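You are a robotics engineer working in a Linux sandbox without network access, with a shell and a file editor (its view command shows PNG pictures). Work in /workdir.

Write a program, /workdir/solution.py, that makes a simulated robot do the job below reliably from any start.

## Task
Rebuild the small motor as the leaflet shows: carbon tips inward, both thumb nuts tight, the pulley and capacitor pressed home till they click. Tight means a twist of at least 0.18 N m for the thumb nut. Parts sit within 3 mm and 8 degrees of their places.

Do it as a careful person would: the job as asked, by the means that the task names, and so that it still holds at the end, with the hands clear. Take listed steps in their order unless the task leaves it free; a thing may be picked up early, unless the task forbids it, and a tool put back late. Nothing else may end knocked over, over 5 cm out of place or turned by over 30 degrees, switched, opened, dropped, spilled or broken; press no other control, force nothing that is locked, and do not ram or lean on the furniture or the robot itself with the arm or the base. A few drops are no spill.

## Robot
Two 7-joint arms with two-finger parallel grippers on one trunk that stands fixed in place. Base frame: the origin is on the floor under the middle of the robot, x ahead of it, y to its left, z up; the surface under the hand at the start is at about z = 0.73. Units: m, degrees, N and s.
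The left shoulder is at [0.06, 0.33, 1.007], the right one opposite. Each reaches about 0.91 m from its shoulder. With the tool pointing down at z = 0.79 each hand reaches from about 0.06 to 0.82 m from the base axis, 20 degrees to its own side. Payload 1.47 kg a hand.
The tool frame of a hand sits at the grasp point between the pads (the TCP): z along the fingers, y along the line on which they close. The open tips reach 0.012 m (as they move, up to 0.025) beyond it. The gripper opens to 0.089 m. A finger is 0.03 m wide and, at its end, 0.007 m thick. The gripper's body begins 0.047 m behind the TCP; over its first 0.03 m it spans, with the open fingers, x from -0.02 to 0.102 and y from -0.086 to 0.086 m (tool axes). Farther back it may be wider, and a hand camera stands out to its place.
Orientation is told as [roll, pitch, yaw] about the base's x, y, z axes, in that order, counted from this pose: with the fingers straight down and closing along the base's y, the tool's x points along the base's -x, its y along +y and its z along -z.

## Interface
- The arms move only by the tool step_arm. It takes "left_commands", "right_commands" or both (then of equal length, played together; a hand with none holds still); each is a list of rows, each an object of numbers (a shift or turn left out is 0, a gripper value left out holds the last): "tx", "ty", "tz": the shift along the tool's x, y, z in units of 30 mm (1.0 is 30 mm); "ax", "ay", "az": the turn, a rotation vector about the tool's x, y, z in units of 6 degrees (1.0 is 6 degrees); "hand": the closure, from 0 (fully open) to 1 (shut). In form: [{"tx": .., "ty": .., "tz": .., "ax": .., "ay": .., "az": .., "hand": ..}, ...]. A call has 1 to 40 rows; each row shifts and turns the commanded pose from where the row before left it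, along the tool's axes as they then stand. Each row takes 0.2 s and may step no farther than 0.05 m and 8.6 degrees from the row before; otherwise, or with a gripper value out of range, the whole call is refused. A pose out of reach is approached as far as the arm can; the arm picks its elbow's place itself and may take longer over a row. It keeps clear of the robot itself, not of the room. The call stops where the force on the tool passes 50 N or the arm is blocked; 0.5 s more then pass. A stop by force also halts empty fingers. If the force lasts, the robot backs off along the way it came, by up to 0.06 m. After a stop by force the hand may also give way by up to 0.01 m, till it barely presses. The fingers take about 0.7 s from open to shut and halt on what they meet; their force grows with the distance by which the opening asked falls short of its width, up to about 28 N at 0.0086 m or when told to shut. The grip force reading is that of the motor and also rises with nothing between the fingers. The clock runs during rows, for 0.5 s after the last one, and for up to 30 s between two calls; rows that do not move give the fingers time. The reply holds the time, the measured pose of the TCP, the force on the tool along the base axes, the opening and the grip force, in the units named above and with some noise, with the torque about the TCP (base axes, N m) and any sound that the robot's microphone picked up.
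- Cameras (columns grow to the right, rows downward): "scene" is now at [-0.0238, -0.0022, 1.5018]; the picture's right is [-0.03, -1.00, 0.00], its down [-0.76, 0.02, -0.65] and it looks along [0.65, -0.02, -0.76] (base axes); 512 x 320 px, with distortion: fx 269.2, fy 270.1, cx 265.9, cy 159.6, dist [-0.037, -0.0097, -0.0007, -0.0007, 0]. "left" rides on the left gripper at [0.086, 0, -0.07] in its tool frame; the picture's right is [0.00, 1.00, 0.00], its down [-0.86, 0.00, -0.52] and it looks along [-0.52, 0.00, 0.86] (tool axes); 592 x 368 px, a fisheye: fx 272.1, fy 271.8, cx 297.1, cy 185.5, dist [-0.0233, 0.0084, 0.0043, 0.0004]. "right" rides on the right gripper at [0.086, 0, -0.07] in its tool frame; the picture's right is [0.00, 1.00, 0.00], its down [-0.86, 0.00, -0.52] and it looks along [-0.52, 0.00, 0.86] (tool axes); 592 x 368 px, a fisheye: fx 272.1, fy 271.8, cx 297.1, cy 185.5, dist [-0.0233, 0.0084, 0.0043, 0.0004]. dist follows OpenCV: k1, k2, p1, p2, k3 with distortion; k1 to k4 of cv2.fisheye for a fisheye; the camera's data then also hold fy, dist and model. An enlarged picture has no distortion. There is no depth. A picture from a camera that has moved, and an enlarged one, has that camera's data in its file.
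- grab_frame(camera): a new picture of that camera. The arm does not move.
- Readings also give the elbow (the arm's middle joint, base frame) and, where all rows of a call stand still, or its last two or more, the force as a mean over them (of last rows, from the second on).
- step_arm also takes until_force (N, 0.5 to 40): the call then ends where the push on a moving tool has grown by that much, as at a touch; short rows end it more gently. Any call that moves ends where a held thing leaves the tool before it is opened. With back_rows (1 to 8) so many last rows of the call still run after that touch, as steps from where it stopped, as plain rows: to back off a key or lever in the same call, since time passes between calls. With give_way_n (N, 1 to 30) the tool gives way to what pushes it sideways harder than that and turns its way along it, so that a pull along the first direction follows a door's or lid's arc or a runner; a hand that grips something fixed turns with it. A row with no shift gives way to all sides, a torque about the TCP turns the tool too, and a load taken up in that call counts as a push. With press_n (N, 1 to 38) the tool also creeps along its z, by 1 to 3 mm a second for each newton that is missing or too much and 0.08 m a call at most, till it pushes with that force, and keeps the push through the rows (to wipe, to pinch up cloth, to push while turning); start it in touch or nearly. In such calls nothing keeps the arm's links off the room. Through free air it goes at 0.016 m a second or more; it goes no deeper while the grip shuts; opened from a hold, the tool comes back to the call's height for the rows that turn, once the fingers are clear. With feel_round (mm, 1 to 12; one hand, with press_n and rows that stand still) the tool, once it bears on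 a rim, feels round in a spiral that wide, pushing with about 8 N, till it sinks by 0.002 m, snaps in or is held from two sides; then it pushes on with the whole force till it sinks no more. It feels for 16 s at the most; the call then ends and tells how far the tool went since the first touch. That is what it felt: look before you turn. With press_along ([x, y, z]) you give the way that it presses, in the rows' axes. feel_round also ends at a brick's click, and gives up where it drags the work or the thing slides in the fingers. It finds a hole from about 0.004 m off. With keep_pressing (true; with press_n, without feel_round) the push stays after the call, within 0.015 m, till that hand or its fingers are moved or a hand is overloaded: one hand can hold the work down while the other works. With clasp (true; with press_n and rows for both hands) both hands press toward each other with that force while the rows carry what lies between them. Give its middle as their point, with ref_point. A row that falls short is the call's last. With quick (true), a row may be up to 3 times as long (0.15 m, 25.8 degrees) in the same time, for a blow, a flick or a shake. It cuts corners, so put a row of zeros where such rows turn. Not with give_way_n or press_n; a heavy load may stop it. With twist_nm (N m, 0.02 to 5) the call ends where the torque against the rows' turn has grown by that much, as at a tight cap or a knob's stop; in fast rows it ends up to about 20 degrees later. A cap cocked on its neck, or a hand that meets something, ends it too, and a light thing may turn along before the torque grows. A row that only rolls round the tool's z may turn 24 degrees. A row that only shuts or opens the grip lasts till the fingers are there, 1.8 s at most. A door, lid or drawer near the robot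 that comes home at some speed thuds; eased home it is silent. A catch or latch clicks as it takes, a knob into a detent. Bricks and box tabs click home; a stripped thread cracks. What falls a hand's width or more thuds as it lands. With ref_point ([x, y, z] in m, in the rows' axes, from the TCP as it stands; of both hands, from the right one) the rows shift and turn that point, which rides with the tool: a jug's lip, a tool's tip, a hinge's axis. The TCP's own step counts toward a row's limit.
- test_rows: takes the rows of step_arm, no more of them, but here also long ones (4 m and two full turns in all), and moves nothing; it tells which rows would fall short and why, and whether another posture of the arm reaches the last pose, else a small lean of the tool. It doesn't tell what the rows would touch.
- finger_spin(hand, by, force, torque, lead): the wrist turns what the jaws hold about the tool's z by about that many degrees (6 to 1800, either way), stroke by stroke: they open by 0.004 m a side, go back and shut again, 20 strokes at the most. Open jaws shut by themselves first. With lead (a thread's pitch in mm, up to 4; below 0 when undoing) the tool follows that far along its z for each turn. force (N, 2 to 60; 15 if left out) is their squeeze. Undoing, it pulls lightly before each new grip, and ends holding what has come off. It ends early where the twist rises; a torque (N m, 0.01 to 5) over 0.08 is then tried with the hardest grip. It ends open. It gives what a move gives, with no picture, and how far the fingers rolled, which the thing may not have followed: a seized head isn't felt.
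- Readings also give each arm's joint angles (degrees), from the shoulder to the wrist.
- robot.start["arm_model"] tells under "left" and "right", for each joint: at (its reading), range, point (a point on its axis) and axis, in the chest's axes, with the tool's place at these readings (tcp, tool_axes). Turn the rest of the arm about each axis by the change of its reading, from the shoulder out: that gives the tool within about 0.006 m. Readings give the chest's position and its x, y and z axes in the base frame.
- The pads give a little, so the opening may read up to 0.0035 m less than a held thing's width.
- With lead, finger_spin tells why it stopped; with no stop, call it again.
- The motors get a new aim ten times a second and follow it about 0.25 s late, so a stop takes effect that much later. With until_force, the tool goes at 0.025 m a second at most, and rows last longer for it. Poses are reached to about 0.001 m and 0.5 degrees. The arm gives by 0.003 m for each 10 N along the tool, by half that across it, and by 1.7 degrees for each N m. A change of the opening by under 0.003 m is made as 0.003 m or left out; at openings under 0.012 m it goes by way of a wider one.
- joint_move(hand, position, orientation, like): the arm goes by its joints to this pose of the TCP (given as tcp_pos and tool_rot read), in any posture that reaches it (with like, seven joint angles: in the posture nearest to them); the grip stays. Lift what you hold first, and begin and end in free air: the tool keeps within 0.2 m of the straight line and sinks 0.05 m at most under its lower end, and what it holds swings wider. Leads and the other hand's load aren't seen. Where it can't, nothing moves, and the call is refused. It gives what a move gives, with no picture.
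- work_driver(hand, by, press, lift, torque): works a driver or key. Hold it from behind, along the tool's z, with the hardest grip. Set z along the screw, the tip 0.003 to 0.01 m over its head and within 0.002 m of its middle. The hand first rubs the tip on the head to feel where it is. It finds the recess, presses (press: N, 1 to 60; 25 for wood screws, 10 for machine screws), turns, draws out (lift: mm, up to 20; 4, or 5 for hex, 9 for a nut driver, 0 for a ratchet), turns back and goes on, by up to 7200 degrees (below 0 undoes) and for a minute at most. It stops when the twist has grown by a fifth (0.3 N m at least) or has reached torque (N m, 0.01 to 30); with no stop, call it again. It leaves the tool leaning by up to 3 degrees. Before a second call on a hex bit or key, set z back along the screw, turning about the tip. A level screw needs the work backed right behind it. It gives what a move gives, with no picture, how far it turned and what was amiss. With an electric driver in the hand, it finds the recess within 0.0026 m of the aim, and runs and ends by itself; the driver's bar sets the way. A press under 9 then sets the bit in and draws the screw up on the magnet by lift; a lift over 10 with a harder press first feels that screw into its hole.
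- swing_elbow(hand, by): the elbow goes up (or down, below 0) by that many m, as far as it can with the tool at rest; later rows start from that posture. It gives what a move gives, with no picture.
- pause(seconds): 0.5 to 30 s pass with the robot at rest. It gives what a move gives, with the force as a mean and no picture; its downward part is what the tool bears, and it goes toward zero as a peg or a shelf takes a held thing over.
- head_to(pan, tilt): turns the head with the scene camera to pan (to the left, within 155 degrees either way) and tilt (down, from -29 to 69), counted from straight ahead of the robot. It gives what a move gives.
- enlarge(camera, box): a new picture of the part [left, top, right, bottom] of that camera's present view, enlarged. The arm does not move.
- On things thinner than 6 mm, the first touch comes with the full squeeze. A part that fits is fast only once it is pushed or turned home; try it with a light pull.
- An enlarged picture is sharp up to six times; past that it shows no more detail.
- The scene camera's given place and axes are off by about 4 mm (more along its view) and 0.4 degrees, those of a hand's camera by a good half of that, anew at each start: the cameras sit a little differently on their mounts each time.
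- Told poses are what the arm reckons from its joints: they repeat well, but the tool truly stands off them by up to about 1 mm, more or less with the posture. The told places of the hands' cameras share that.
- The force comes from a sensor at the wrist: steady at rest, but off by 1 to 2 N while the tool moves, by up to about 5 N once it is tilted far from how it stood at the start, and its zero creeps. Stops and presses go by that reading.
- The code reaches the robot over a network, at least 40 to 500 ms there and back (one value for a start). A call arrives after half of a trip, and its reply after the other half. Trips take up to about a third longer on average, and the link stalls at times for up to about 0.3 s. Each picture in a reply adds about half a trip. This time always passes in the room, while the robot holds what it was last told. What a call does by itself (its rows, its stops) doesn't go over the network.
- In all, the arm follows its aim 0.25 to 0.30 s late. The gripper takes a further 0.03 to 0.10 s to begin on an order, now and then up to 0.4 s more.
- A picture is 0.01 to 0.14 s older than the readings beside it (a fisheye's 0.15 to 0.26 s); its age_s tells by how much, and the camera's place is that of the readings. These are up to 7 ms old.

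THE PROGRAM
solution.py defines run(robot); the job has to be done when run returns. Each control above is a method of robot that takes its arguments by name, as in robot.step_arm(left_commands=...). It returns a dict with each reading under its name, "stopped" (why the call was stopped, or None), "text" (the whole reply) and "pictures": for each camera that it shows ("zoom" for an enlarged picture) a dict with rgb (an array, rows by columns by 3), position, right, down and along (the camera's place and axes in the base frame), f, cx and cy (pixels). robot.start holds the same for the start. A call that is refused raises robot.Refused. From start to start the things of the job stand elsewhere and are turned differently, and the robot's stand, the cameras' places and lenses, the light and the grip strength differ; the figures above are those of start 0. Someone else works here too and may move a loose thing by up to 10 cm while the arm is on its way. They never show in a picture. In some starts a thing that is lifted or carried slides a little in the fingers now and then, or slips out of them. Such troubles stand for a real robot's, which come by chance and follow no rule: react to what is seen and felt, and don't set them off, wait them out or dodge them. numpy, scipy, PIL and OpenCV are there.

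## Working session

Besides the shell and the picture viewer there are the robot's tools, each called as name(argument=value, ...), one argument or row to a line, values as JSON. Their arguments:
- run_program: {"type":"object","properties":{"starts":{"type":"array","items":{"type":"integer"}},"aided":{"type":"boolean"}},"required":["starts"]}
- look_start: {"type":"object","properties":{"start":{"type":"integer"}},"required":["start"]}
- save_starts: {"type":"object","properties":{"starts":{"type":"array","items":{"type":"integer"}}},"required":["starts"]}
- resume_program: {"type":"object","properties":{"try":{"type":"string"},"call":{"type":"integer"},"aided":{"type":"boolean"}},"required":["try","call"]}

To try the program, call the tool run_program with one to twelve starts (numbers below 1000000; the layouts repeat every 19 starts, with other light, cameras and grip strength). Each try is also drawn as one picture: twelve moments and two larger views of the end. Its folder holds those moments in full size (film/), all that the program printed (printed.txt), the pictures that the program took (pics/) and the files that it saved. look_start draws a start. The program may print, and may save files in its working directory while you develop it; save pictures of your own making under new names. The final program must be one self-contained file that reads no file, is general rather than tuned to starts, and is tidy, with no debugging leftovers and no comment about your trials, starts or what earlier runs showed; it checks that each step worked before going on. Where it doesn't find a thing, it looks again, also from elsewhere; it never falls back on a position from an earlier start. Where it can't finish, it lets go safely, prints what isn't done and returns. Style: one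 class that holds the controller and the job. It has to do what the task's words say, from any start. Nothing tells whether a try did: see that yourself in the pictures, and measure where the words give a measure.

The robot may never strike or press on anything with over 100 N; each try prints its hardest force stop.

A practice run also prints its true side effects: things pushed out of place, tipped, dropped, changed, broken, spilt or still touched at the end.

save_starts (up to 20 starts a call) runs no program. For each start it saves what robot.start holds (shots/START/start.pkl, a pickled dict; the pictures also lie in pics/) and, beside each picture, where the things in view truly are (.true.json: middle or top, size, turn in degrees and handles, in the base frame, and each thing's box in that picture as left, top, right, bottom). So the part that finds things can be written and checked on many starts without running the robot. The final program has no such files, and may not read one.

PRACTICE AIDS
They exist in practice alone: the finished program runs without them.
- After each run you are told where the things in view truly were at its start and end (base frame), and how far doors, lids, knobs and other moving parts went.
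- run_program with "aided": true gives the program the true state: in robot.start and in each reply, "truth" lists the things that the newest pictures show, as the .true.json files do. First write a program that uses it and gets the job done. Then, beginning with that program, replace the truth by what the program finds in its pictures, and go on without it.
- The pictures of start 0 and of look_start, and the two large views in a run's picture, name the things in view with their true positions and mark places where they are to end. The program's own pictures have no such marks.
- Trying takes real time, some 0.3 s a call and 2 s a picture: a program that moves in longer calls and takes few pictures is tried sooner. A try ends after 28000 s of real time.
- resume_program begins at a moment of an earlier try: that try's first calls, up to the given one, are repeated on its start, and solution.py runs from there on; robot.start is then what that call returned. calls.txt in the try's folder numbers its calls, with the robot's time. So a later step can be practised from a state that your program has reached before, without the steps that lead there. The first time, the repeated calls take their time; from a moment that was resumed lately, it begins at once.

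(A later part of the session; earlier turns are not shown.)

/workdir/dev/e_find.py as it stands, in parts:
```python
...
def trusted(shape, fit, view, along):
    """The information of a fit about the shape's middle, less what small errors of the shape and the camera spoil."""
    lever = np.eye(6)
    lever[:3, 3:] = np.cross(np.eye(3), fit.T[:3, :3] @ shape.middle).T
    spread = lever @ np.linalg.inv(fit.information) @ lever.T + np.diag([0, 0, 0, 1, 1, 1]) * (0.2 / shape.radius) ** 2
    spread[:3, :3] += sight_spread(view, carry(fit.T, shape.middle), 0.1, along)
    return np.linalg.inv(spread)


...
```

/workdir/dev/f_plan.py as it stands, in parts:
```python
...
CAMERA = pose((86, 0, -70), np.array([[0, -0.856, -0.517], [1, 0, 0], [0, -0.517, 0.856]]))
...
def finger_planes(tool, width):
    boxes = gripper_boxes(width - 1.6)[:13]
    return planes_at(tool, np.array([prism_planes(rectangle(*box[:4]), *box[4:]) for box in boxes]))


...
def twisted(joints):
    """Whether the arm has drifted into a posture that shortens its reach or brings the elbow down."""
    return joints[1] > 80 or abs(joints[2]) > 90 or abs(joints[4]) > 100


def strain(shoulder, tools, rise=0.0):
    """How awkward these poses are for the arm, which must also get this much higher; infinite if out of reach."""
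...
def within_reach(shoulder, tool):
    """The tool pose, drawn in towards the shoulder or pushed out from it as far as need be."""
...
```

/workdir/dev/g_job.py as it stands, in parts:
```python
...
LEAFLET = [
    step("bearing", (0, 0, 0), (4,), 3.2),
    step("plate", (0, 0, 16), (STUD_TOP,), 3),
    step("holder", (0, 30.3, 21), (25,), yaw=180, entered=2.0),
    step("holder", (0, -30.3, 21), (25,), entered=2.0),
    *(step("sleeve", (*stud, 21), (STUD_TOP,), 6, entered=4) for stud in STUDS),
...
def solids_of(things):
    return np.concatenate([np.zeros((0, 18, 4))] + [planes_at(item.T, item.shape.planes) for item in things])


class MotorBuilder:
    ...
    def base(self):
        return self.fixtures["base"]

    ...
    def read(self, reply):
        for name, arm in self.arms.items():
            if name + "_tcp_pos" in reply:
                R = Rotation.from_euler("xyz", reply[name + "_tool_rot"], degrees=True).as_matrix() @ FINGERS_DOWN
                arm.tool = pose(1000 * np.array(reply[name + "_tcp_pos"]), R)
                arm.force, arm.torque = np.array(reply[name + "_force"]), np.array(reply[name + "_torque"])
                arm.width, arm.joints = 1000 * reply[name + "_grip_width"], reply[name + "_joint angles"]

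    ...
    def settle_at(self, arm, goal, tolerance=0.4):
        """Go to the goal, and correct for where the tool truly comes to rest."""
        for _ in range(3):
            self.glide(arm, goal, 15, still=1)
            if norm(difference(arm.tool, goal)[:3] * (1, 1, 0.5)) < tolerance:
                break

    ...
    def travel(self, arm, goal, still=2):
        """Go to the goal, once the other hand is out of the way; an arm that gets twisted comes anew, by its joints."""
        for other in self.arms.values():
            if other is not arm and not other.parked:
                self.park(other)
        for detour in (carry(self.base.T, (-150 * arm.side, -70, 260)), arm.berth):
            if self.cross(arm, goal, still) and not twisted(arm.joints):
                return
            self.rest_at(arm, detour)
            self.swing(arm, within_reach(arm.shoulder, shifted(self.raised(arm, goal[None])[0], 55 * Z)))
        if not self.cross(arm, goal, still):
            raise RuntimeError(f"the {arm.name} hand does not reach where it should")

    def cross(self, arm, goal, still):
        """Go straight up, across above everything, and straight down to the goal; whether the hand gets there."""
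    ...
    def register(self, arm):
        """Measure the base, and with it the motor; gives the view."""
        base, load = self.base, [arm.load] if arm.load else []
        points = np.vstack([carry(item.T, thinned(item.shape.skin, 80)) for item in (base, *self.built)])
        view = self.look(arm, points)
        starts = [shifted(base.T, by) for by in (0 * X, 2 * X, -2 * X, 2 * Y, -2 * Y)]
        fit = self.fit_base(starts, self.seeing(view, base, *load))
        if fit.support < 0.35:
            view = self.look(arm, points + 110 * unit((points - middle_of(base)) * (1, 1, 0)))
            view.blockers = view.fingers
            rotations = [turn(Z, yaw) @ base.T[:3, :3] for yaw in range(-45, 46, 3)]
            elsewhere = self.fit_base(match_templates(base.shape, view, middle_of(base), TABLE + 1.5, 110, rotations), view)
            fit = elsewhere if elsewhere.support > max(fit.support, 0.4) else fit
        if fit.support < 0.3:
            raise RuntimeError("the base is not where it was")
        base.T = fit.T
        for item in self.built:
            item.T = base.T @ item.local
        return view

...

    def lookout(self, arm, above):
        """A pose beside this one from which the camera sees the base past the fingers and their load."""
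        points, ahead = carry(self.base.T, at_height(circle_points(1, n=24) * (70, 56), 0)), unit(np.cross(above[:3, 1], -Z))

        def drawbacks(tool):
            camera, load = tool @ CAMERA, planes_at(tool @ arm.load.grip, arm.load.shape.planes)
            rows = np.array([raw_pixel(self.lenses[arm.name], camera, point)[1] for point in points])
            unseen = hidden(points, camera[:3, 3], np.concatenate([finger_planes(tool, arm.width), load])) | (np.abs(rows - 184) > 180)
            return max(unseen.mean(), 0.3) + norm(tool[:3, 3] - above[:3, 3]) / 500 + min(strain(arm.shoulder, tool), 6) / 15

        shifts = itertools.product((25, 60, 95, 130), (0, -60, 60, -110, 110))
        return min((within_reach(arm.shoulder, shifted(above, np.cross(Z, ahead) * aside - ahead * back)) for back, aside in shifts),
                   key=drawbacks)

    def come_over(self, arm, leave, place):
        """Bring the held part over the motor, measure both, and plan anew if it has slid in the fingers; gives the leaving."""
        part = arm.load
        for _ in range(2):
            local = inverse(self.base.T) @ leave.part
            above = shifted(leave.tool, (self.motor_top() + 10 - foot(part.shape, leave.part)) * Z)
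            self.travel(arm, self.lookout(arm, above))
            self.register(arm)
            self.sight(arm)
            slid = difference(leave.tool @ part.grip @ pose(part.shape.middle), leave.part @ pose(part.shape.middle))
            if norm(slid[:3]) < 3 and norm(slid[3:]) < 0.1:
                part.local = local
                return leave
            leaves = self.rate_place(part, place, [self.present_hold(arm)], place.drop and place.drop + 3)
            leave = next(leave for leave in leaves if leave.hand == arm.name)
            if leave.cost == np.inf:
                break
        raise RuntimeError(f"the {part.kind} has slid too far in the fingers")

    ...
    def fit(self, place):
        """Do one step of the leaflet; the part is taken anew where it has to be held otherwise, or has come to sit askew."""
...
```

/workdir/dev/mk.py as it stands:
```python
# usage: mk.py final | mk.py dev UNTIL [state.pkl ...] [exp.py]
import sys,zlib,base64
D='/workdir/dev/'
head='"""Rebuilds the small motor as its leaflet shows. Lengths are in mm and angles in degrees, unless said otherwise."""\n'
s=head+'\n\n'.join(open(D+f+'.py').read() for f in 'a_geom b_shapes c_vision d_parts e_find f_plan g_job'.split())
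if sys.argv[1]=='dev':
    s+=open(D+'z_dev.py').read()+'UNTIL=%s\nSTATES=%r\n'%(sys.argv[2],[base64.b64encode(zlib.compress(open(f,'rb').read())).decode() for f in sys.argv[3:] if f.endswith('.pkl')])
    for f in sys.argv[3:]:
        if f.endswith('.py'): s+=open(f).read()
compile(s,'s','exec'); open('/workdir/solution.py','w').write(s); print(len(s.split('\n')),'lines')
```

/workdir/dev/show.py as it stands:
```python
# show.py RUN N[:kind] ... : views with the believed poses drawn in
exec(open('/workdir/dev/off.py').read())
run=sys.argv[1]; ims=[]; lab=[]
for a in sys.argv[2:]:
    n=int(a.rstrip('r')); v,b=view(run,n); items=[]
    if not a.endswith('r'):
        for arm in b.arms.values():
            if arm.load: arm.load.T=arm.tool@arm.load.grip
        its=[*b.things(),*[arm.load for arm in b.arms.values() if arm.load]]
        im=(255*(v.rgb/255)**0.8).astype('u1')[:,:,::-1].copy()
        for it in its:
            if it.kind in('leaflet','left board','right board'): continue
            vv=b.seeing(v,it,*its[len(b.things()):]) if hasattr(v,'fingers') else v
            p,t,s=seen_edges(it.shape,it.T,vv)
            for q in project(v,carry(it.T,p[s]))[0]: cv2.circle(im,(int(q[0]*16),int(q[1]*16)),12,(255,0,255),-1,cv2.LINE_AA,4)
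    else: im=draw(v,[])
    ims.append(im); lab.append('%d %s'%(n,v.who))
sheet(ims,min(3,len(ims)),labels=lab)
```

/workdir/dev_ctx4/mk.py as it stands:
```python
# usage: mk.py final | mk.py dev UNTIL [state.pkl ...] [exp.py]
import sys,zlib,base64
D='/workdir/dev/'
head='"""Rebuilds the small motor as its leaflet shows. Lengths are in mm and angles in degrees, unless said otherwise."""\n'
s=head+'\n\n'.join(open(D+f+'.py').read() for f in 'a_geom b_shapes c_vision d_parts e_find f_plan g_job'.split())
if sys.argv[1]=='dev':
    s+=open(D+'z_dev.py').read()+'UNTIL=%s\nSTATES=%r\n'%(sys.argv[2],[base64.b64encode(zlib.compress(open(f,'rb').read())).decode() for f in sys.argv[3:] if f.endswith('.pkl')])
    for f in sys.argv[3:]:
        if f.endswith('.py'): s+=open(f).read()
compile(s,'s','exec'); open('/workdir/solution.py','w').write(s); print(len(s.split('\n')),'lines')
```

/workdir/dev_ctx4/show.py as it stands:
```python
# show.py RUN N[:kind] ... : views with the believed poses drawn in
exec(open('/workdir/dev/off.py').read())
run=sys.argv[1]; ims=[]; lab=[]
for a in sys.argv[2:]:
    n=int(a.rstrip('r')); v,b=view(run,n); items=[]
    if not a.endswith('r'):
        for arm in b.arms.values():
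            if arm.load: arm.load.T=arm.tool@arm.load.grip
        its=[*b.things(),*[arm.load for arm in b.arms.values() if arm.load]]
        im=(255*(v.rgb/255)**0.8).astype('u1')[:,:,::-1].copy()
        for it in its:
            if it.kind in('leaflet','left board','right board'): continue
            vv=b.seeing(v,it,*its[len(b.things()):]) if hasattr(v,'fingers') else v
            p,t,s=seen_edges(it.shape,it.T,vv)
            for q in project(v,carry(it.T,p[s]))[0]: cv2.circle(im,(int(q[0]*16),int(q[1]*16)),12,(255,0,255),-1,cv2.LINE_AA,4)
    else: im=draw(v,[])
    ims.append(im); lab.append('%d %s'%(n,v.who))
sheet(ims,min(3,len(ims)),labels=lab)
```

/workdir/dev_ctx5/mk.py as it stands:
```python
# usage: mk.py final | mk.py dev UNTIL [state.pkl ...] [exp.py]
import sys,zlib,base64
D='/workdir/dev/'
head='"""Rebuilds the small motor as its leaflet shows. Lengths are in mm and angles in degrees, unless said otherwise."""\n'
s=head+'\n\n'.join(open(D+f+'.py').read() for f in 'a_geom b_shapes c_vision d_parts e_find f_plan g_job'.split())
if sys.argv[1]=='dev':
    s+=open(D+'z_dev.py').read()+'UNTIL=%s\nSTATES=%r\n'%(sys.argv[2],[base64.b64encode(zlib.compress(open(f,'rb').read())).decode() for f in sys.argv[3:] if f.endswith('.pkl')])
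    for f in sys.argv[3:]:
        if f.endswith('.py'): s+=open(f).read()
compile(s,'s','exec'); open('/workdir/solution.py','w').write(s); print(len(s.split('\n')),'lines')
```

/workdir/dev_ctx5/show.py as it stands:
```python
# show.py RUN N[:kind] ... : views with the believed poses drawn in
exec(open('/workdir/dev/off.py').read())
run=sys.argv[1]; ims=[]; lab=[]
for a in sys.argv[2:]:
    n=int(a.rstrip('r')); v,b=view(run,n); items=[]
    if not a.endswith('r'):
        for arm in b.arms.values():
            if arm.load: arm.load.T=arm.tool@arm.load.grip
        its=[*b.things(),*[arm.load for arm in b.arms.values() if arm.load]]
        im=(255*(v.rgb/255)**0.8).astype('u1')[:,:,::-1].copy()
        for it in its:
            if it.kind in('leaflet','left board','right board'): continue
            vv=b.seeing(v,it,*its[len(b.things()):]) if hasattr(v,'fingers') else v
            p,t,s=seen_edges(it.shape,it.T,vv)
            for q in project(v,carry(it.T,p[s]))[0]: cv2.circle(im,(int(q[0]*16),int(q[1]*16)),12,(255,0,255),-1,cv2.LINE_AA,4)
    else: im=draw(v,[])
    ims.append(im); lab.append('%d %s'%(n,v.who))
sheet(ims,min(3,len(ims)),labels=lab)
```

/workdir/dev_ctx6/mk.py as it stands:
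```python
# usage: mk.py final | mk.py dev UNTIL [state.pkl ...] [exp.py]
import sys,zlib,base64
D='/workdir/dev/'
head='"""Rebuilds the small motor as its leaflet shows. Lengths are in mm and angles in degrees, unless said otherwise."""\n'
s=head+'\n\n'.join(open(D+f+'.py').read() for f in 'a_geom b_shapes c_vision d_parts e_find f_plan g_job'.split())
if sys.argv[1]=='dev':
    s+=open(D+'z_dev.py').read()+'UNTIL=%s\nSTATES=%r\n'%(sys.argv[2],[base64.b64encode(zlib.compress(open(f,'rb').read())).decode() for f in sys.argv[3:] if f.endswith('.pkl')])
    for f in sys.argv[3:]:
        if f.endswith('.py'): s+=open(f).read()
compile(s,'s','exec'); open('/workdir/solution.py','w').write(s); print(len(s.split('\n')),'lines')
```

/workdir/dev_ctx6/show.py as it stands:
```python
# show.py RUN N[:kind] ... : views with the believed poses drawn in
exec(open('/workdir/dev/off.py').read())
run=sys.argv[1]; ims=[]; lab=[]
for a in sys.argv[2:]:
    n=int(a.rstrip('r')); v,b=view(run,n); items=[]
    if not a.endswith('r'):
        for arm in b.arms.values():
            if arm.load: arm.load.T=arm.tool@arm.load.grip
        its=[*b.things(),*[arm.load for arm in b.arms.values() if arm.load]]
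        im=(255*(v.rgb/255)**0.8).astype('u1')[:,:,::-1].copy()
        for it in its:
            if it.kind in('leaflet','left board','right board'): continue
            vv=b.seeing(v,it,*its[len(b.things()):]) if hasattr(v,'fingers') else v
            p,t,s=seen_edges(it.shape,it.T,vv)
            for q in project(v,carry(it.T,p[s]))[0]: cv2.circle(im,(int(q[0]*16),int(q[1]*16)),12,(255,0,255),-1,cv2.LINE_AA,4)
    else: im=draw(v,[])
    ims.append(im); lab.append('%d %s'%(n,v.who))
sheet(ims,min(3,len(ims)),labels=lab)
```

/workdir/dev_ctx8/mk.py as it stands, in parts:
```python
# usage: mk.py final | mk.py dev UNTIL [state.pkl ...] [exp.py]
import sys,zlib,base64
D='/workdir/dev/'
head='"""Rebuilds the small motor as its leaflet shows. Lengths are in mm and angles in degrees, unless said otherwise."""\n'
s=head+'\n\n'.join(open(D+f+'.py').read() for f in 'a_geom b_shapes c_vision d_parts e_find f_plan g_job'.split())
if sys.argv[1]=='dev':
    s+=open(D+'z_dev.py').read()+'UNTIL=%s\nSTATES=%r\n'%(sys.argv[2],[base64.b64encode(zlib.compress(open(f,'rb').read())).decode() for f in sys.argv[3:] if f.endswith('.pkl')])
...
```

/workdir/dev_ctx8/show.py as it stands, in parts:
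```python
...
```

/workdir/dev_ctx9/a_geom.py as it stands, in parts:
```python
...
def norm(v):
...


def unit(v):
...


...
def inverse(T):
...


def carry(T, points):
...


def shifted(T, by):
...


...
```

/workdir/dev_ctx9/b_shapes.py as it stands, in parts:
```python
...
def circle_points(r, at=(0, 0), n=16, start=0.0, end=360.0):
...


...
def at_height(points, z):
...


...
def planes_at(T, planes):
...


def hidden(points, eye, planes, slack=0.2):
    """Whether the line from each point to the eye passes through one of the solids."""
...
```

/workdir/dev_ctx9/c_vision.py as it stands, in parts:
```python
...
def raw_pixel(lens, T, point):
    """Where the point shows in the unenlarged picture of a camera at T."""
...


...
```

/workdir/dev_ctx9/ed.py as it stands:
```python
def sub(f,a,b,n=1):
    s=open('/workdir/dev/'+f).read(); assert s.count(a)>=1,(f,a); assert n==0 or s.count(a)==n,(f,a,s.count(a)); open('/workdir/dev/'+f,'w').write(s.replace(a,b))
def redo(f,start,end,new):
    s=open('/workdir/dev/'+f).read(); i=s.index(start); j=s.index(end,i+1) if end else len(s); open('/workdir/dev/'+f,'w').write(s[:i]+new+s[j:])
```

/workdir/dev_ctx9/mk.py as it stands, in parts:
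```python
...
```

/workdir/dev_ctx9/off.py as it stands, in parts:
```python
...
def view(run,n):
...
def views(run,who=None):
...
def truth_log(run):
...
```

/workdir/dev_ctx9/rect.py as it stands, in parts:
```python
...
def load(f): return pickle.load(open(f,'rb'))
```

```bash
cd /workdir && awk '{n=substr($1,2)+0} n>=397 && n<=441' runs/027_start89/log.txt | grep -av "   off \|fit sits_at" | cut -c1-200 | head -70; cat > /tmp/t4.py <<'EOF'
exec(open('/workdir/dev/off.py').read())
TL=truth_log('027_start87')
for n in sorted(TL):
    if 30<n<52: print(n,[(np.round(1000*np.array(t['centre'])),t['tilt']) for t in TL[n] if 'ball' in t['name']])
EOF
python /tmp/t4.py;  awk '{n=substr($1,2)+0} n>=37 && n<=44' runs/027_start87/log.txt | cut -c1-200
```

```text
[397 1194]   step_a l 10 {'press_n': 30, 'press_along': [-0.9681476403781079, -0.00305889271866229, 0.25036131810972295]} [ 545.9 -110.7  773.3] F [-11.3   8.   29.7] M [0.34 0.02 0.33] w24.8  heard: 
[398 1196]   step_a l 1  [ 545.9 -110.5  773.5] F [ 1.6 -0.3  0.3] M [-0.01  0.1   0.09] w28.8 
[399 1198]   step_a l 9  [ 548.4 -110.   922.3] F [ 1.8 -0.3  0.3] M [-0.01  0.11  0.1 ] w28.8 
[399 1198] ==== STEP 18 pulley call 399 
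[399 1198]     plan pulley 2.0 right w 30 [-9.  0. 28.] yaw-179 lean11 roll0 c1.1 l0.0 | yaw-240 lean-30 roll0 c0.9 l0.0 
[399 1198]     plan pulley 2.0 right w 30 [-9.  0. 28.] yaw-179 lean11 roll0 c1.1 l0.0 | yaw-240 lean-30 roll0 c0.9 l0.0 
[400 1205]   step_a l 24  [ 334.5  582.1 1004.9] F [ 1.1 -1.1  0.7] M [ 0.17  0.16 -0.01] w28.8 
[401 1207]   joint_ l 0 {'position': [0.33, 0.58, 1.01], 'orientation': [0.0, 0.0, -137.21402557470276], 'like': [-42.78597442529724, -20.93057925709983, 0.0, 129.90055616569228, 0.0, 71.0300230914075
[402 1211]   step_a r 16  [ 414.2 -632.8  931.4] F [0.  0.7 0.3] M [-0.04  0.04 -0.03] w34.0 
[403 1211]   view right [ 76. 131. 186. 242.] inspect
[403 1211]     note pulley sc1.24 [ 441.9 -424.9  746.4] z[-0.69  0.    0.73] 
[403 1211]     plan pulley 2.2 right w 30 [-9.  0. 28.] yaw-180 lean13 roll0 c1.3 l0.0 | yaw-240 lean-30 roll0 c0.9 l0.0 
[404 1217]   step_a r 14  [ 436.3 -424.3  800. ] F [-0.2  0.1  0.3] M [ 0.01 -0.03  0.01] w39.3 
[405 1217]   view right [243. 156. 353. 266.] close_up
[405 1217]     note pulley sc1.21 [ 443.1 -421.6  743.2] z[-0.68  0.    0.73] 
[405 1217]     plan pulley 2.2 right w 30 [-9.  0. 28.] yaw-180 lean13 roll0 c1.3 l0.0 | yaw-240 lean-30 roll0 c0.9 l0.0 
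[406 1219]   step_a r 2  [ 437.4 -421.   799.8] F [-0.2  0.1  0.4] M [ 0.01 -0.02  0.01] w39.3 
[407 1222]   step_a r 10 {'until_force': 6} [ 436.9 -421.4  761.7] F [0.3 0.3 0.3] M [-0.01  0.06  0.01] w39.3 
[408 1223]   step_a r 1  [ 436.9 -421.4  761.5] F [0.1 0.3 0.1] M [-0.01  0.02  0.  ] w27.9 
[409 1229]   step_a r 26  [595.5 -33.5 920.5] F [-0.3  0.3  0.1] M [-0.02 -0.05  0.01] w27.9 
[410 1229]   view right [205.   0. 426. 221.] register
[410 1229]     fit fit_base base sup0.24 sc0.23 [604.4 -50.6 742.9] z[-0. -0.  1.] yaw-89.8 d [-0.1 -2.3  0.5] [ 0. -0. -0.]
[410 1229]     fit fit_base base sup0.22 sc0.24 [606.3 -49.  742. ] z[0. 0. 1.] yaw-90.4 d [-0.3 -0.7 -0.4] [-0.   0.  -0.6]
[410 1229]     fit fit_base base sup0.28 sc0.25 [602.3 -50.  742.7] z[ 0. -0.  1.] yaw-90.1 d [-0.3 -1.7  0.4] [ 0.  -0.  -0.3]
[410 1229]     fit fit_base base sup0.22 sc0.23 [604.7 -47.7 742.3] z[0. 0. 1.] yaw-89.7 d [ 0.2 -1.3  0. ] [-0.   0.   0.1]
[410 1229]     fit fit_base base sup0.22 sc0.22 [604.5 -50.7 742.9] z[-0. -0.  1.] yaw-89.8 d [-0.1 -0.4  0.5] [ 0. -0.  0.]
[411 1229]   view right [128.   0. 496. 368.] register
[411 1229]     fit fit_base base sup0.13 sc0.16 [ 583.2 -109.2  743.5] z[0. 0. 1.] yaw-90.4 d [-1.6 -0.   0. ] [ 0.   0.  -0.6]
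[411 1229]     fit fit_base base sup0.15 sc0.39 [601.8 -49.4 743.6] z[-0.  0.  1.] yaw-113.7 d [-0.9  0.9  0.1] [-0.  -0.   0.1]
[411 1229]     fit fit_base base sup0.09 sc0.15 [ 589.2 -101.9  743.5] z[-0. -0.  1.] yaw-68.6 d [-0.2 -0.9  0. ] [ 0.  -0.   0.2]
[411 1229] !!!! SETBACK the base is not where it was
[411 1229] ==== STEP 18 pulley call 411 recover
[411 1229]     spots [467. -51. 730.] [ 607. -541.  730.] [647. 249. 739.]
[412 1239]   step_a r 26  [471.2 -44.  796.6] F [ 0.4 -0.3  0.4] M [ 0.07  0.04 -0.04] w27.9 
[413 1243]   step_a r 16 {'until_force': 4} [471.8 -43.7 758.6] F [-0.6 -0.8  3.6] M [0.05 0.05 0.  ] w27.9 
[414 1244]   step_a r 1  [472.1 -44.  757.9] F [ 0.7 -0.6  1.7] M [ 0.06  0.01 -0.02] w38.9 
[415 1246]   step_a r 9  [471.6 -43.1 930.7] F [0.2 0.  0.7] M [ 0.05  0.01 -0.02] w38.9 
[416 1252]   step_a r 23  [ 328.8 -580.2 1010.1] F [0.3 0.4 0.2] M [-0.03  0.04  0.01] w38.9 
[417 1252]   view scene [ 78.  87. 254. 197.] recover
[418 1252]   view scene [ 78.  99. 254. 209.] recover
[419 1252]   view scene [193.  87. 369. 197.] recover
[420 1252]   view scene [193.  99. 369. 209.] recover
[421 1252]   view scene [308.  87. 484. 197.] recover
[422 1252]   view scene [308.  99. 484. 209.] recover
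[422 1252] PARTS 5s pulley 0.97 [467 -50 740] up1.0;
[422 1252] ==== STEP 18 pulley call 422 
[422 1252]     plan pulley 0.3 right w 30 [ 0.  0. 31.] yaw-153 lean-1 roll1 c0.0 l0.0 | yaw-165 lean-0 roll0 c0.0 l0.0 
[422 1252]     plan pulley 0.3 right w 30 [ 0.  0. 31.] yaw-153 lean-1 roll1 c0.0 l0.0 | yaw-165 lean-0 roll0 c0.0 l0.0 
[423 1263]   step_a r 14  [ 527.8 -255.1  930.1] F [ 0.   0.8 -0.1] M [-0.06  0.   -0.03] w38.9 
[424 1263]   view right [ 77. 128. 191. 242.] inspect
[424 1263]     note pulley sc1.13 [466.5 -50.6 739.8] z[-0.  0.  1.] 
[424 1263]     plan pulley 0.3 right w 30 [ 0.  0. 31.] yaw-151 lean0 roll0 c0.0 l0.0 | yaw-165 lean-0 roll0 c0.0 l0.0 
[425 1270]   step_a r 15  [465.9 -50.3 796.3] F [0.3 0.3 0.2] M [-0.02  0.05  0.01] w38.9 
[426 1270]   view right [241. 143. 357. 259.] close_up
[426 1270]     note pulley sc1.26 [467.5 -50.1 739.8] z[ 0. -0.  1.] 
[426 1270]     plan pulley 0.3 right w 30 [ 0.  0. 31.] yaw-151 lean0 roll-0 c0.0 l0.0 | yaw-165 lean-0 roll0 c0.0 l0.0 
[427 1273]   step_a r 2  [467.4 -50.4 795.2] F [-0.1  0.2  0.3] M [ 0.   -0.01  0.02] w38.9 
[428 1275]   step_a r 9 {'until_force': 6} [467.7 -50.6 760. ] F [0.  0.2 0.4] M [0.   0.   0.02] w38.9 
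[429 1276]   step_a r 1  [467.6 -50.6 760.1] F [0.  0.  0.7] M [ 0.02 -0.01  0.02] w27.5 
[430 1280]   step_a r 12  [580.2 -54.7 923.8] F [0.  0.1 0.1] M [0.01 0.   0.01] w27.5 
[431 1280]   view right [188.  13. 400. 225.] register
[431 1280]     fit fit_base base sup0.98 sc0.99 [604.3 -50.2 742.6] z[-0.  0.  1.] yaw-89.8 d [-0.2 -1.9  0.3] [-0. -0.  0.]
[432 1280]   view right [238. 187. 356. 305.] close_up
[432 1280]     held sup1.00 sc1.28
[432 1280]     sight pulley [0.2 0.1 0.1] [-0.2 -1.6 -0. ] 
[433 1281]   step_a r 2  [602.7 -50.1 923.5] F [-0.7  0.3  0.2] M [-0.02 -0.1   0.01] w27.5 
[434 1282]   step_a r 2  [603.9 -49.8 921.7] F [0.1 0.2 0.2] M [-0.01  0.01  0.01] w27.5 
[435 1283]   step_a r 2  [602.8 -50.9 920.8] F [0.1 0.3 0.2] M [-0.02  0.01  0.01] w27.5 
[436 1284]   step_a r 2  [604.  -50.5 920.6] F [0.1 0.  0.3] M [0.02 0.01 0.02] w27.5 
[437 1288]   step_a r 12 {'until_force': 6} [604.5 -50.2 901.3] F [ 0.  -0.1  1.4] M [-0.01  0.05  0.01] w27.5  stopped in row 12 (right hand): FORCE
31 [(array([399., 301., 741.]), 28), (array([ 470., -170.,  746.]), 0)]
32 [(array([399., 301., 741.]), 28), (array([ 470., -170.,  746.]), 0)]
33 [(array([399., 301., 741.]), 28), (array([ 470., -170.,  746.]), 0)]
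34 [(array([399., 301., 741.]), 28), (array([ 470., -170.,  746.]), 0)]
35 [(array([399., 301., 741.]), 28), (array([ 470., -170.,  746.]), 0)]
36 [(array([399., 301., 741.]), 28), (array([ 470., -170.,  746.]), 0)]
37 [(array([399., 301., 741.]), 28), (array([ 470., -170.,  746.]), 0)]
38 [(array([399., 301., 741.]), 28), (array([ 470., -170.,  746.]), 0)]
39 [(array([399., 301., 741.]), 28), (array([ 470., -170.,  746.]), 0)]
40 [(array([399., 301., 741.]), 28), (array([ 470., -170.,  746.]), 0)]
41 [(array([399., 301., 741.]), 28), (array([ 470., -170.,  746.]), 0)]
42 [(array([373., 286., 734.]), 0), (array([ 470., -170.,  746.]), 0)]
43 [(array([373., 286., 734.]), 0), (array([ 470., -170.,  746.]), 0)]
44 [(array([373., 286., 734.]), 0), (array([ 470., -170.,  746.]), 0)]
45 [(array([373., 286., 734.]), 0), (array([ 470., -170.,  746.]), 0)]
46 [(array([373., 286., 734.]), 0), (array([ 470., -170.,  746.]), 0)]
47 [(array([373., 286., 734.]), 0), (array([ 470., -170.,  746.]), 0)]
48 [(array([373., 286., 734.]), 0), (array([ 470., -170.,  746.]), 0)]
49 [(array([373., 286., 734.]), 0), (array([ 470., -170.,  746.]), 0)]
50 [(array([373., 286., 734.]), 0), (array([ 470., -170.,  746.]), 0)]
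51 [(array([373., 286., 734.]), 0), (array([ 470., -170.,  746.]), 0)]
[37 134]   step_a r 40  [399.   58.6 924.1] F [ 1.   0.4 -0.1] M [-0.06  0.13  0.05] w88.8 
[38 135]   step_a r 4  [402.5  86.4 921.1] F [ 0.8  0.3 -0.2] M [-0.04  0.13  0.02] w88.8 
[39 135]   view right [410. 129. 521. 241.] inspect
[39 135]     note bearing sc1.22 [396.  293.3 749.9] z[-0.48 -0.01  0.88] ERR[-3.  -7.7  8.9] tilt 28.8/28
[39 135]     spots [556. 491. 730.] [416.   1. 730.] [ 551. -494.  730.]
[39 135]     plan bearing 9.4 left w 30 [-8.  0. 31.] yaw-179 lean-16 roll0 c1.8 l0.0 | yaw-0 lean-45 roll-0 c3.9 l2.7 
[40 151]   step_a r 40  [ 333.8 -566.  1007.9] F [ 0.2 -0.4  0.4] M [0.05 0.02 0.  ] w88.8 
[41 152]   step_a r 2  [ 332.2 -580.3 1009.9] F [ 0.4 -0.2  0.7] M [0.03 0.06 0.  ] w88.8 
[41 152]      off [ 2.2 -0.3 -0.1] [ 0.1 -0.1  0.2]
[42 156]   step_a l 15  [390.3 293.  811.3] F [ 0.3  0.4 -0.2] M [-0.07  0.04  0.03] w38.4 
[43 156]   view left [237. 100. 355. 219.] close_up
[43 156]     follow sc0.57 sup0.40
[43 156] !!!! SETBACK the bearing does not lie as it did
[43 156] ==== STEP 0 bearing call 43 recover
[44 160]   step_a l 13  [ 330.4  580.2 1010.3] F [0.  0.3 0.1] M [-0.05 -0.01  0.01] w38.4 
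```

```bash
cd /workdir && python dev/show.py 027_start89 410 411r 431 && grep -ah "fit fit_base" runs/02[4-7]_*/log.txt | awk '{n=$1; s=substr($6,4)+0; if (n!=p && p) print m; if (n!=p) m=0; if (s>m) m=s; p=n}' | sort -n | head -30 | tr '\n' ' '
```

```text
0.15 0.28 0.28 0.32 0.42 0.43 0.45 0.45 0.46 0.46 0.47 0.49 0.51 0.51 0.52 0.53 0.54 0.55 0.55 0.55 0.55 0.55 0.56 0.56 0.56 0.57 0.57 0.57 0.58 0.58 
```

View /tmp/m.png

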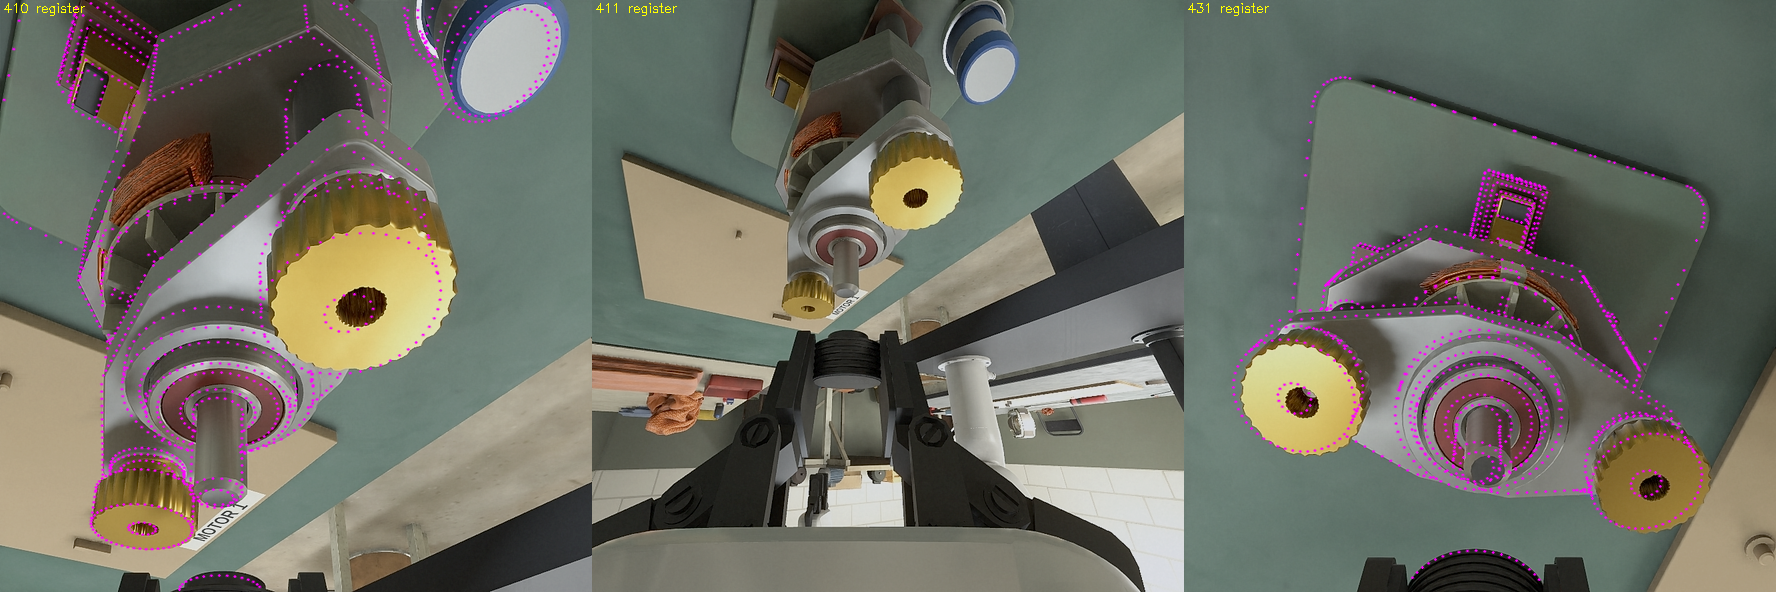

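```bash
cd /workdir && cat > /tmp/t5.py <<'EOF'
exec(open('/workdir/dev/off.py').read())
import re
rows=[]
for run in sys.argv[1:]:
    log=open('/workdir/runs/%s/log.txt'%run,errors='ignore').read()
    for n in views(run,('register',)):
        v,b=view(run,n); arm=b.arms[v.cam]
        if not arm.load: continue
        s=[float(x) for x in re.findall(r'\[%d \d+\]\s+fit fit_base base sup([\d.]+)'%n,log)]
        tool=arm.tool; camera=tool@CAMERA
        points=carry(b.base.T,at_height(circle_points(1,n=24)*(70,56),0)); load=planes_at(tool@arm.load.grip,arm.load.shape.planes)
        r=np.array([raw_pixel(b.lenses[arm.name],camera,p)[1] for p in points])
        h1=hidden(points,camera[:3,3],np.concatenate([finger_planes(tool,arm.width),load])); h2=hidden(points,camera[:3,3],solids_of(b.built))
        print('%.2f old %.2f new %.2f frame %.2f'%(max(s),(h1|(abs(r-184)>180)).mean(),(h1|h2|(abs(r-184)>170)).mean(),(abs(r-184)>170).mean()),run,n,arm.load.kind,'lean %.0f'%np.degrees(np.arcsin(tool[2,0])))
EOF
(python /tmp/t5.py 027_start87 027_start88 027_start89 027_start92 > /tmp/o1 2>&1 & python /tmp/t5.py 025_start80 025_start81 025_start82 025_start86 024_start84 > /tmp/o2 2>&1; wait); cat /tmp/o1 /tmp/o2 | sort -n | head -14; echo; cat /tmp/o1 /tmp/o2 | sort -k5 -n -r | head -24; cat /tmp/o1 /tmp/o2 | wc -l
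```

```text
0.15 old 0.42 new 0.83 frame 0.46 027_start89 411 pulley lean -30
0.28 old 0.33 new 0.67 frame 0.00 025_start80 454 capacitor lean 60
0.28 old 0.42 new 0.83 frame 0.46 027_start89 410 pulley lean -30
0.32 old 0.33 new 0.67 frame 0.00 025_start80 453 capacitor lean 60
0.42 old 0.25 new 0.25 frame 0.00 025_start81 62 plate lean 15
0.43 old 0.21 new 0.21 frame 0.00 027_start89 65 plate lean 15
0.45 old 0.25 new 0.25 frame 0.00 027_start88 72 plate lean 15
0.49 old 0.33 new 0.42 frame 0.25 027_start92 66 plate lean 0
0.51 old 0.42 new 0.79 frame 0.46 024_start84 232 sleeve lean -45
0.52 old 0.29 new 0.29 frame 0.00 025_start81 234 fan lean 30
0.53 old 0.17 new 0.29 frame 0.00 025_start86 307 bracket lean -0
0.56 old 0.00 new 0.54 frame 0.12 027_start92 356 nut lean 0
0.57 old 0.29 new 0.58 frame 0.00 024_start84 563 pulley lean 75
0.57 old 0.33 new 0.33 frame 0.00 027_start88 249 fan lean 30

0.28 old 0.42 new 0.83 frame 0.46 027_start89 410 pulley lean -30
0.15 old 0.42 new 0.83 frame 0.46 027_start89 411 pulley lean -30
0.51 old 0.42 new 0.79 frame 0.46 024_start84 232 sleeve lean -45
0.84 old 0.29 new 0.71 frame 0.00 027_start87 353 washer lean 45
0.80 old 0.38 new 0.67 frame 0.00 025_start82 461 pulley lean 60
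0.77 old 0.54 new 0.67 frame 0.00 025_start82 440 capacitor lean 75
0.66 old 0.25 new 0.67 frame 0.33 027_start87 483 pulley lean -15
0.58 old 0.38 new 0.67 frame 0.00 027_start89 390 capacitor lean 75
0.32 old 0.33 new 0.67 frame 0.00 025_start80 453 capacitor lean 60
0.28 old 0.33 new 0.67 frame 0.00 025_start80 454 capacitor lean 60
0.73 old 0.50 new 0.62 frame 0.00 027_start92 409 capacitor lean 75
0.72 old 0.33 new 0.62 frame 0.00 027_start89 223 sleeve lean 75
0.72 old 0.33 new 0.62 frame 0.00 024_start84 466 capacitor lean 75
0.77 old 0.00 new 0.58 frame 0.17 027_start89 362 nut lean -0
0.70 old 0.29 new 0.58 frame 0.00 027_start92 226 sleeve lean 75
0.64 old 0.25 new 0.58 frame 0.25 024_start84 268 bracket lean -15
0.63 old 0.00 new 0.58 frame 0.17 025_start86 380 nut lean 0
0.57 old 0.29 new 0.58 frame 0.00 024_start84 563 pulley lean 75
0.82 old 0.00 new 0.54 frame 0.12 025_start80 415 nut lean -0
0.80 old 0.00 new 0.54 frame 0.12 027_start92 380 nut lean 0
0.78 old 0.00 new 0.54 frame 0.12 024_start84 388 nut lean -0
0.76 old 0.17 new 0.54 frame 0.21 027_start88 212 sleeve lean -1
0.76 old 0.00 new 0.54 frame 0.12 025_start82 416 nut lean 0
0.75 old 0.00 new 0.54 frame 0.12 027_start87 418 nut lean 0
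176
```

```bash
cd /workdir && cat > /tmp/e1.py <<'EOF'
exec(open('/workdir/dev/ed.py').read())
redo('g_job.py','    def lookout(self','    def come_over(','''    def lookouts(self, arm, above):
        """Poses beside this one from which the camera sees the base past the fingers, their load and the motor; the best first."""
        points, ahead = carry(self.base.T, at_height(circle_points(1, n=24) * (70, 56), 0)), unit(np.cross(above[:3, 1], -Z))

        def drawbacks(tool):
            camera, load = tool @ CAMERA, planes_at(tool @ arm.load.grip, arm.load.shape.planes)
            rows = np.array([raw_pixel(self.lenses[arm.name], camera, point)[1] for point in points])
            unseen = hidden(points, camera[:3, 3], np.concatenate([finger_planes(tool, arm.width), load])) | (np.abs(rows - 184) > 175)
            screened = unseen | hidden(points, camera[:3, 3], solids_of(self.built))
            return (max(unseen.mean(), 0.3) + 1.5 * max(screened.mean(), 0.55) + norm(tool[:3, 3] - above[:3, 3]) / 500
                    + min(strain(arm.shoulder, tool), 6) / 15)

        shifts = itertools.product((25, 60, 95, 130, 180), (0, -60, 60, -110, 110))
        return sorted((within_reach(arm.shoulder, shifted(above, np.cross(Z, ahead) * aside - ahead * back)) for back, aside in shifts),
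                      key=drawbacks)

    def look_out(self, arm, above):
        """Measure the base from beside this pose, and where it shows poorly, from elsewhere."""
        best, *others = self.lookouts(arm, above)
        self.travel(arm, best)
        with contextlib.suppress(RuntimeError):
            if self.register(arm).support > 0.4:
                return
        self.travel(arm, next(tool for tool in others if norm(tool[:3, 3] - best[:3, 3]) > 65))
        self.register(arm)

''')
sub('g_job.py','''            self.travel(arm, self.lookout(arm, above))
            self.register(arm)
''','''            self.look_out(arm, above)
''')
sub('g_job.py','''        for _ in range(2):
            local = inverse(self.base.T) @ leave.part''','''        for _ in range(3):
            local = inverse(self.base.T) @ leave.part''')
sub('g_job.py','''        base.T = fit.T
        for item in self.built:''','''        base.T, view.support = fit.T, fit.support
        for item in self.built:''')
sub('g_job.py','''"""Measure the base, and with it the motor; gives the view."""''','''"""Measure the base, and with it the motor; gives the view, with how well it bears the base out."""''')
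sub('g_job.py','''        for detour in (carry(self.base.T, (-150 * arm.side, -70, 260)), arm.berth):
            if self.cross(arm, goal, still) and not twisted(arm.joints):
''','''        for again, detour in enumerate((carry(self.base.T, (-150 * arm.side, -70, 260)), arm.berth)):
            if self.cross(arm, goal, still) and (not twisted(arm.joints) or again and arm.load and arm.joints[1] < 60):
''')
sub('e_find.py','carry(fit.T, shape.middle), 0.1, along)','carry(fit.T, shape.middle), 0.1, max(along, 0.22 / shape.radius))')
EOF
python /tmp/e1.py && cat > /tmp/t5.py <<'EOF'
exec(open('/workdir/dev/off.py').read())
for run,n in (('027_start89',410),('025_start80',453),('024_start84',232),('027_start92',409),('027_start92',356),('025_start81',62)):
    v,b=view(run,n); arm=b.arms[v.cam]; place=LEAFLET[len(b.built)]
    T=b.base.T@place.local; above=arm.tool.copy(); m=carry(arm.tool@arm.load.grip,arm.load.shape.middle); above=shifted(above,(carry(T,arm.load.shape.middle)-m)*(1,1,0))
    print(run,n,'was',np.round(arm.tool[:3,3]-above[:3,3]),'now',[np.round(t[:3,3]-above[:3,3]) for t in b.lookouts(arm,above)[:3]])
EOF
python /tmp/t5.py; python dev/show.py 025_start80 453 453r 454r
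```

```text
027_start89 410 was [-13.  22.   0.] now [array([-64.,  -9.,   0.]), array([-13.,  22.,   0.]), array([39., 52.,  0.])]
025_start80 453 was [-53.  30.   0.] now [array([-52., -39.,   0.]), array([-82.,  48.,   0.]), array([-82., -22.,   0.])]
024_start84 232 was [19. 17.  0.] now [array([-60.,  96.,   0.]), array([-25.,  60.,   0.]), array([18., 18.,  0.])]
027_start92 409 was [-25.  -7.   0.] now [array([-24.,  -6.,   0.]), array([-154.,   73.,    0.]), array([-120.,   82.,    0.])]
027_start92 356 was [-19.  18.   0.] now [array([-18.,  18.,   0.]), array([-60., -25.,   0.]), array([25., 60.,  0.])]
025_start81 62 was [-24.  -1.   0.] now [array([-25.,  -0.,   0.]), array([-60.,  -0.,   0.]), array([-60.,  60.,   0.])]
```

View /tmp/m.png

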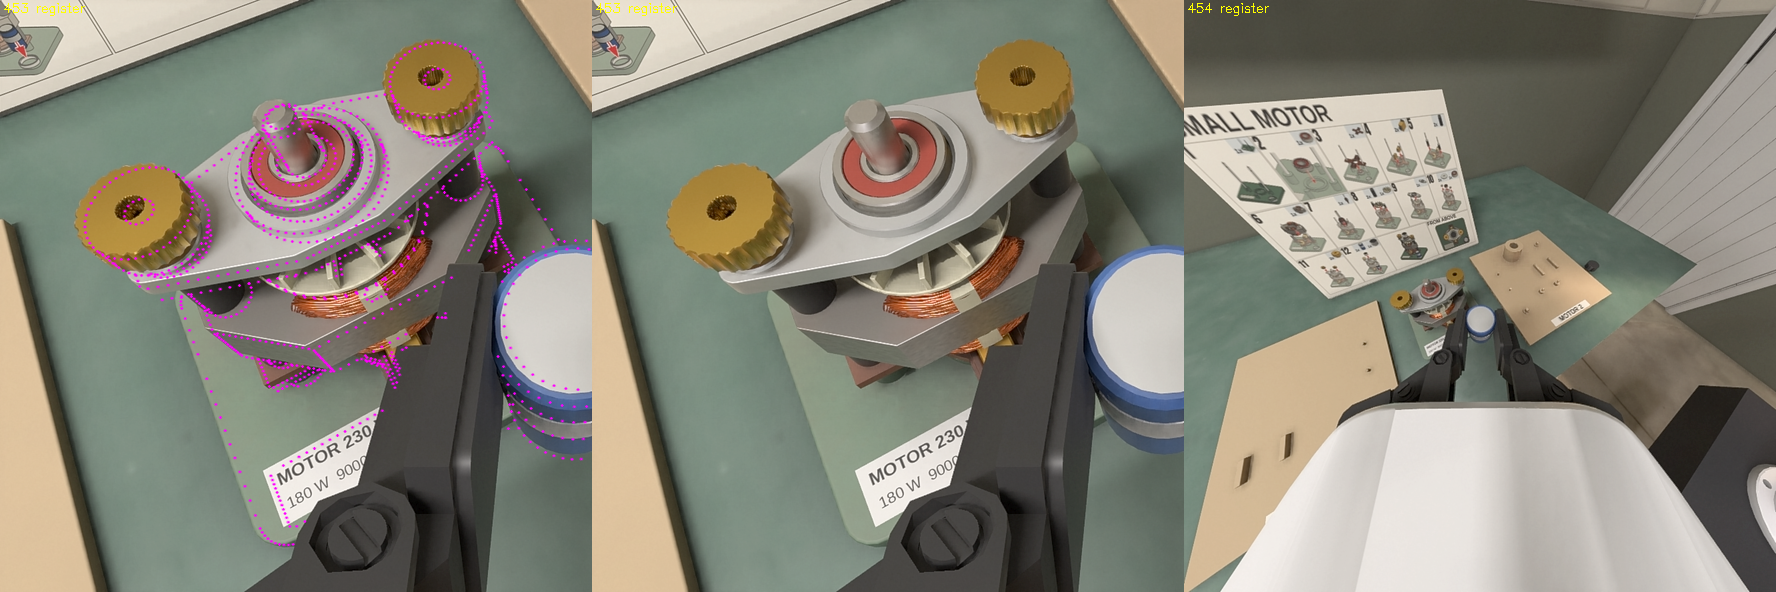

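```bash
cd /workdir && python dev/mk.py dev 19
```

```text
2272 lines
```

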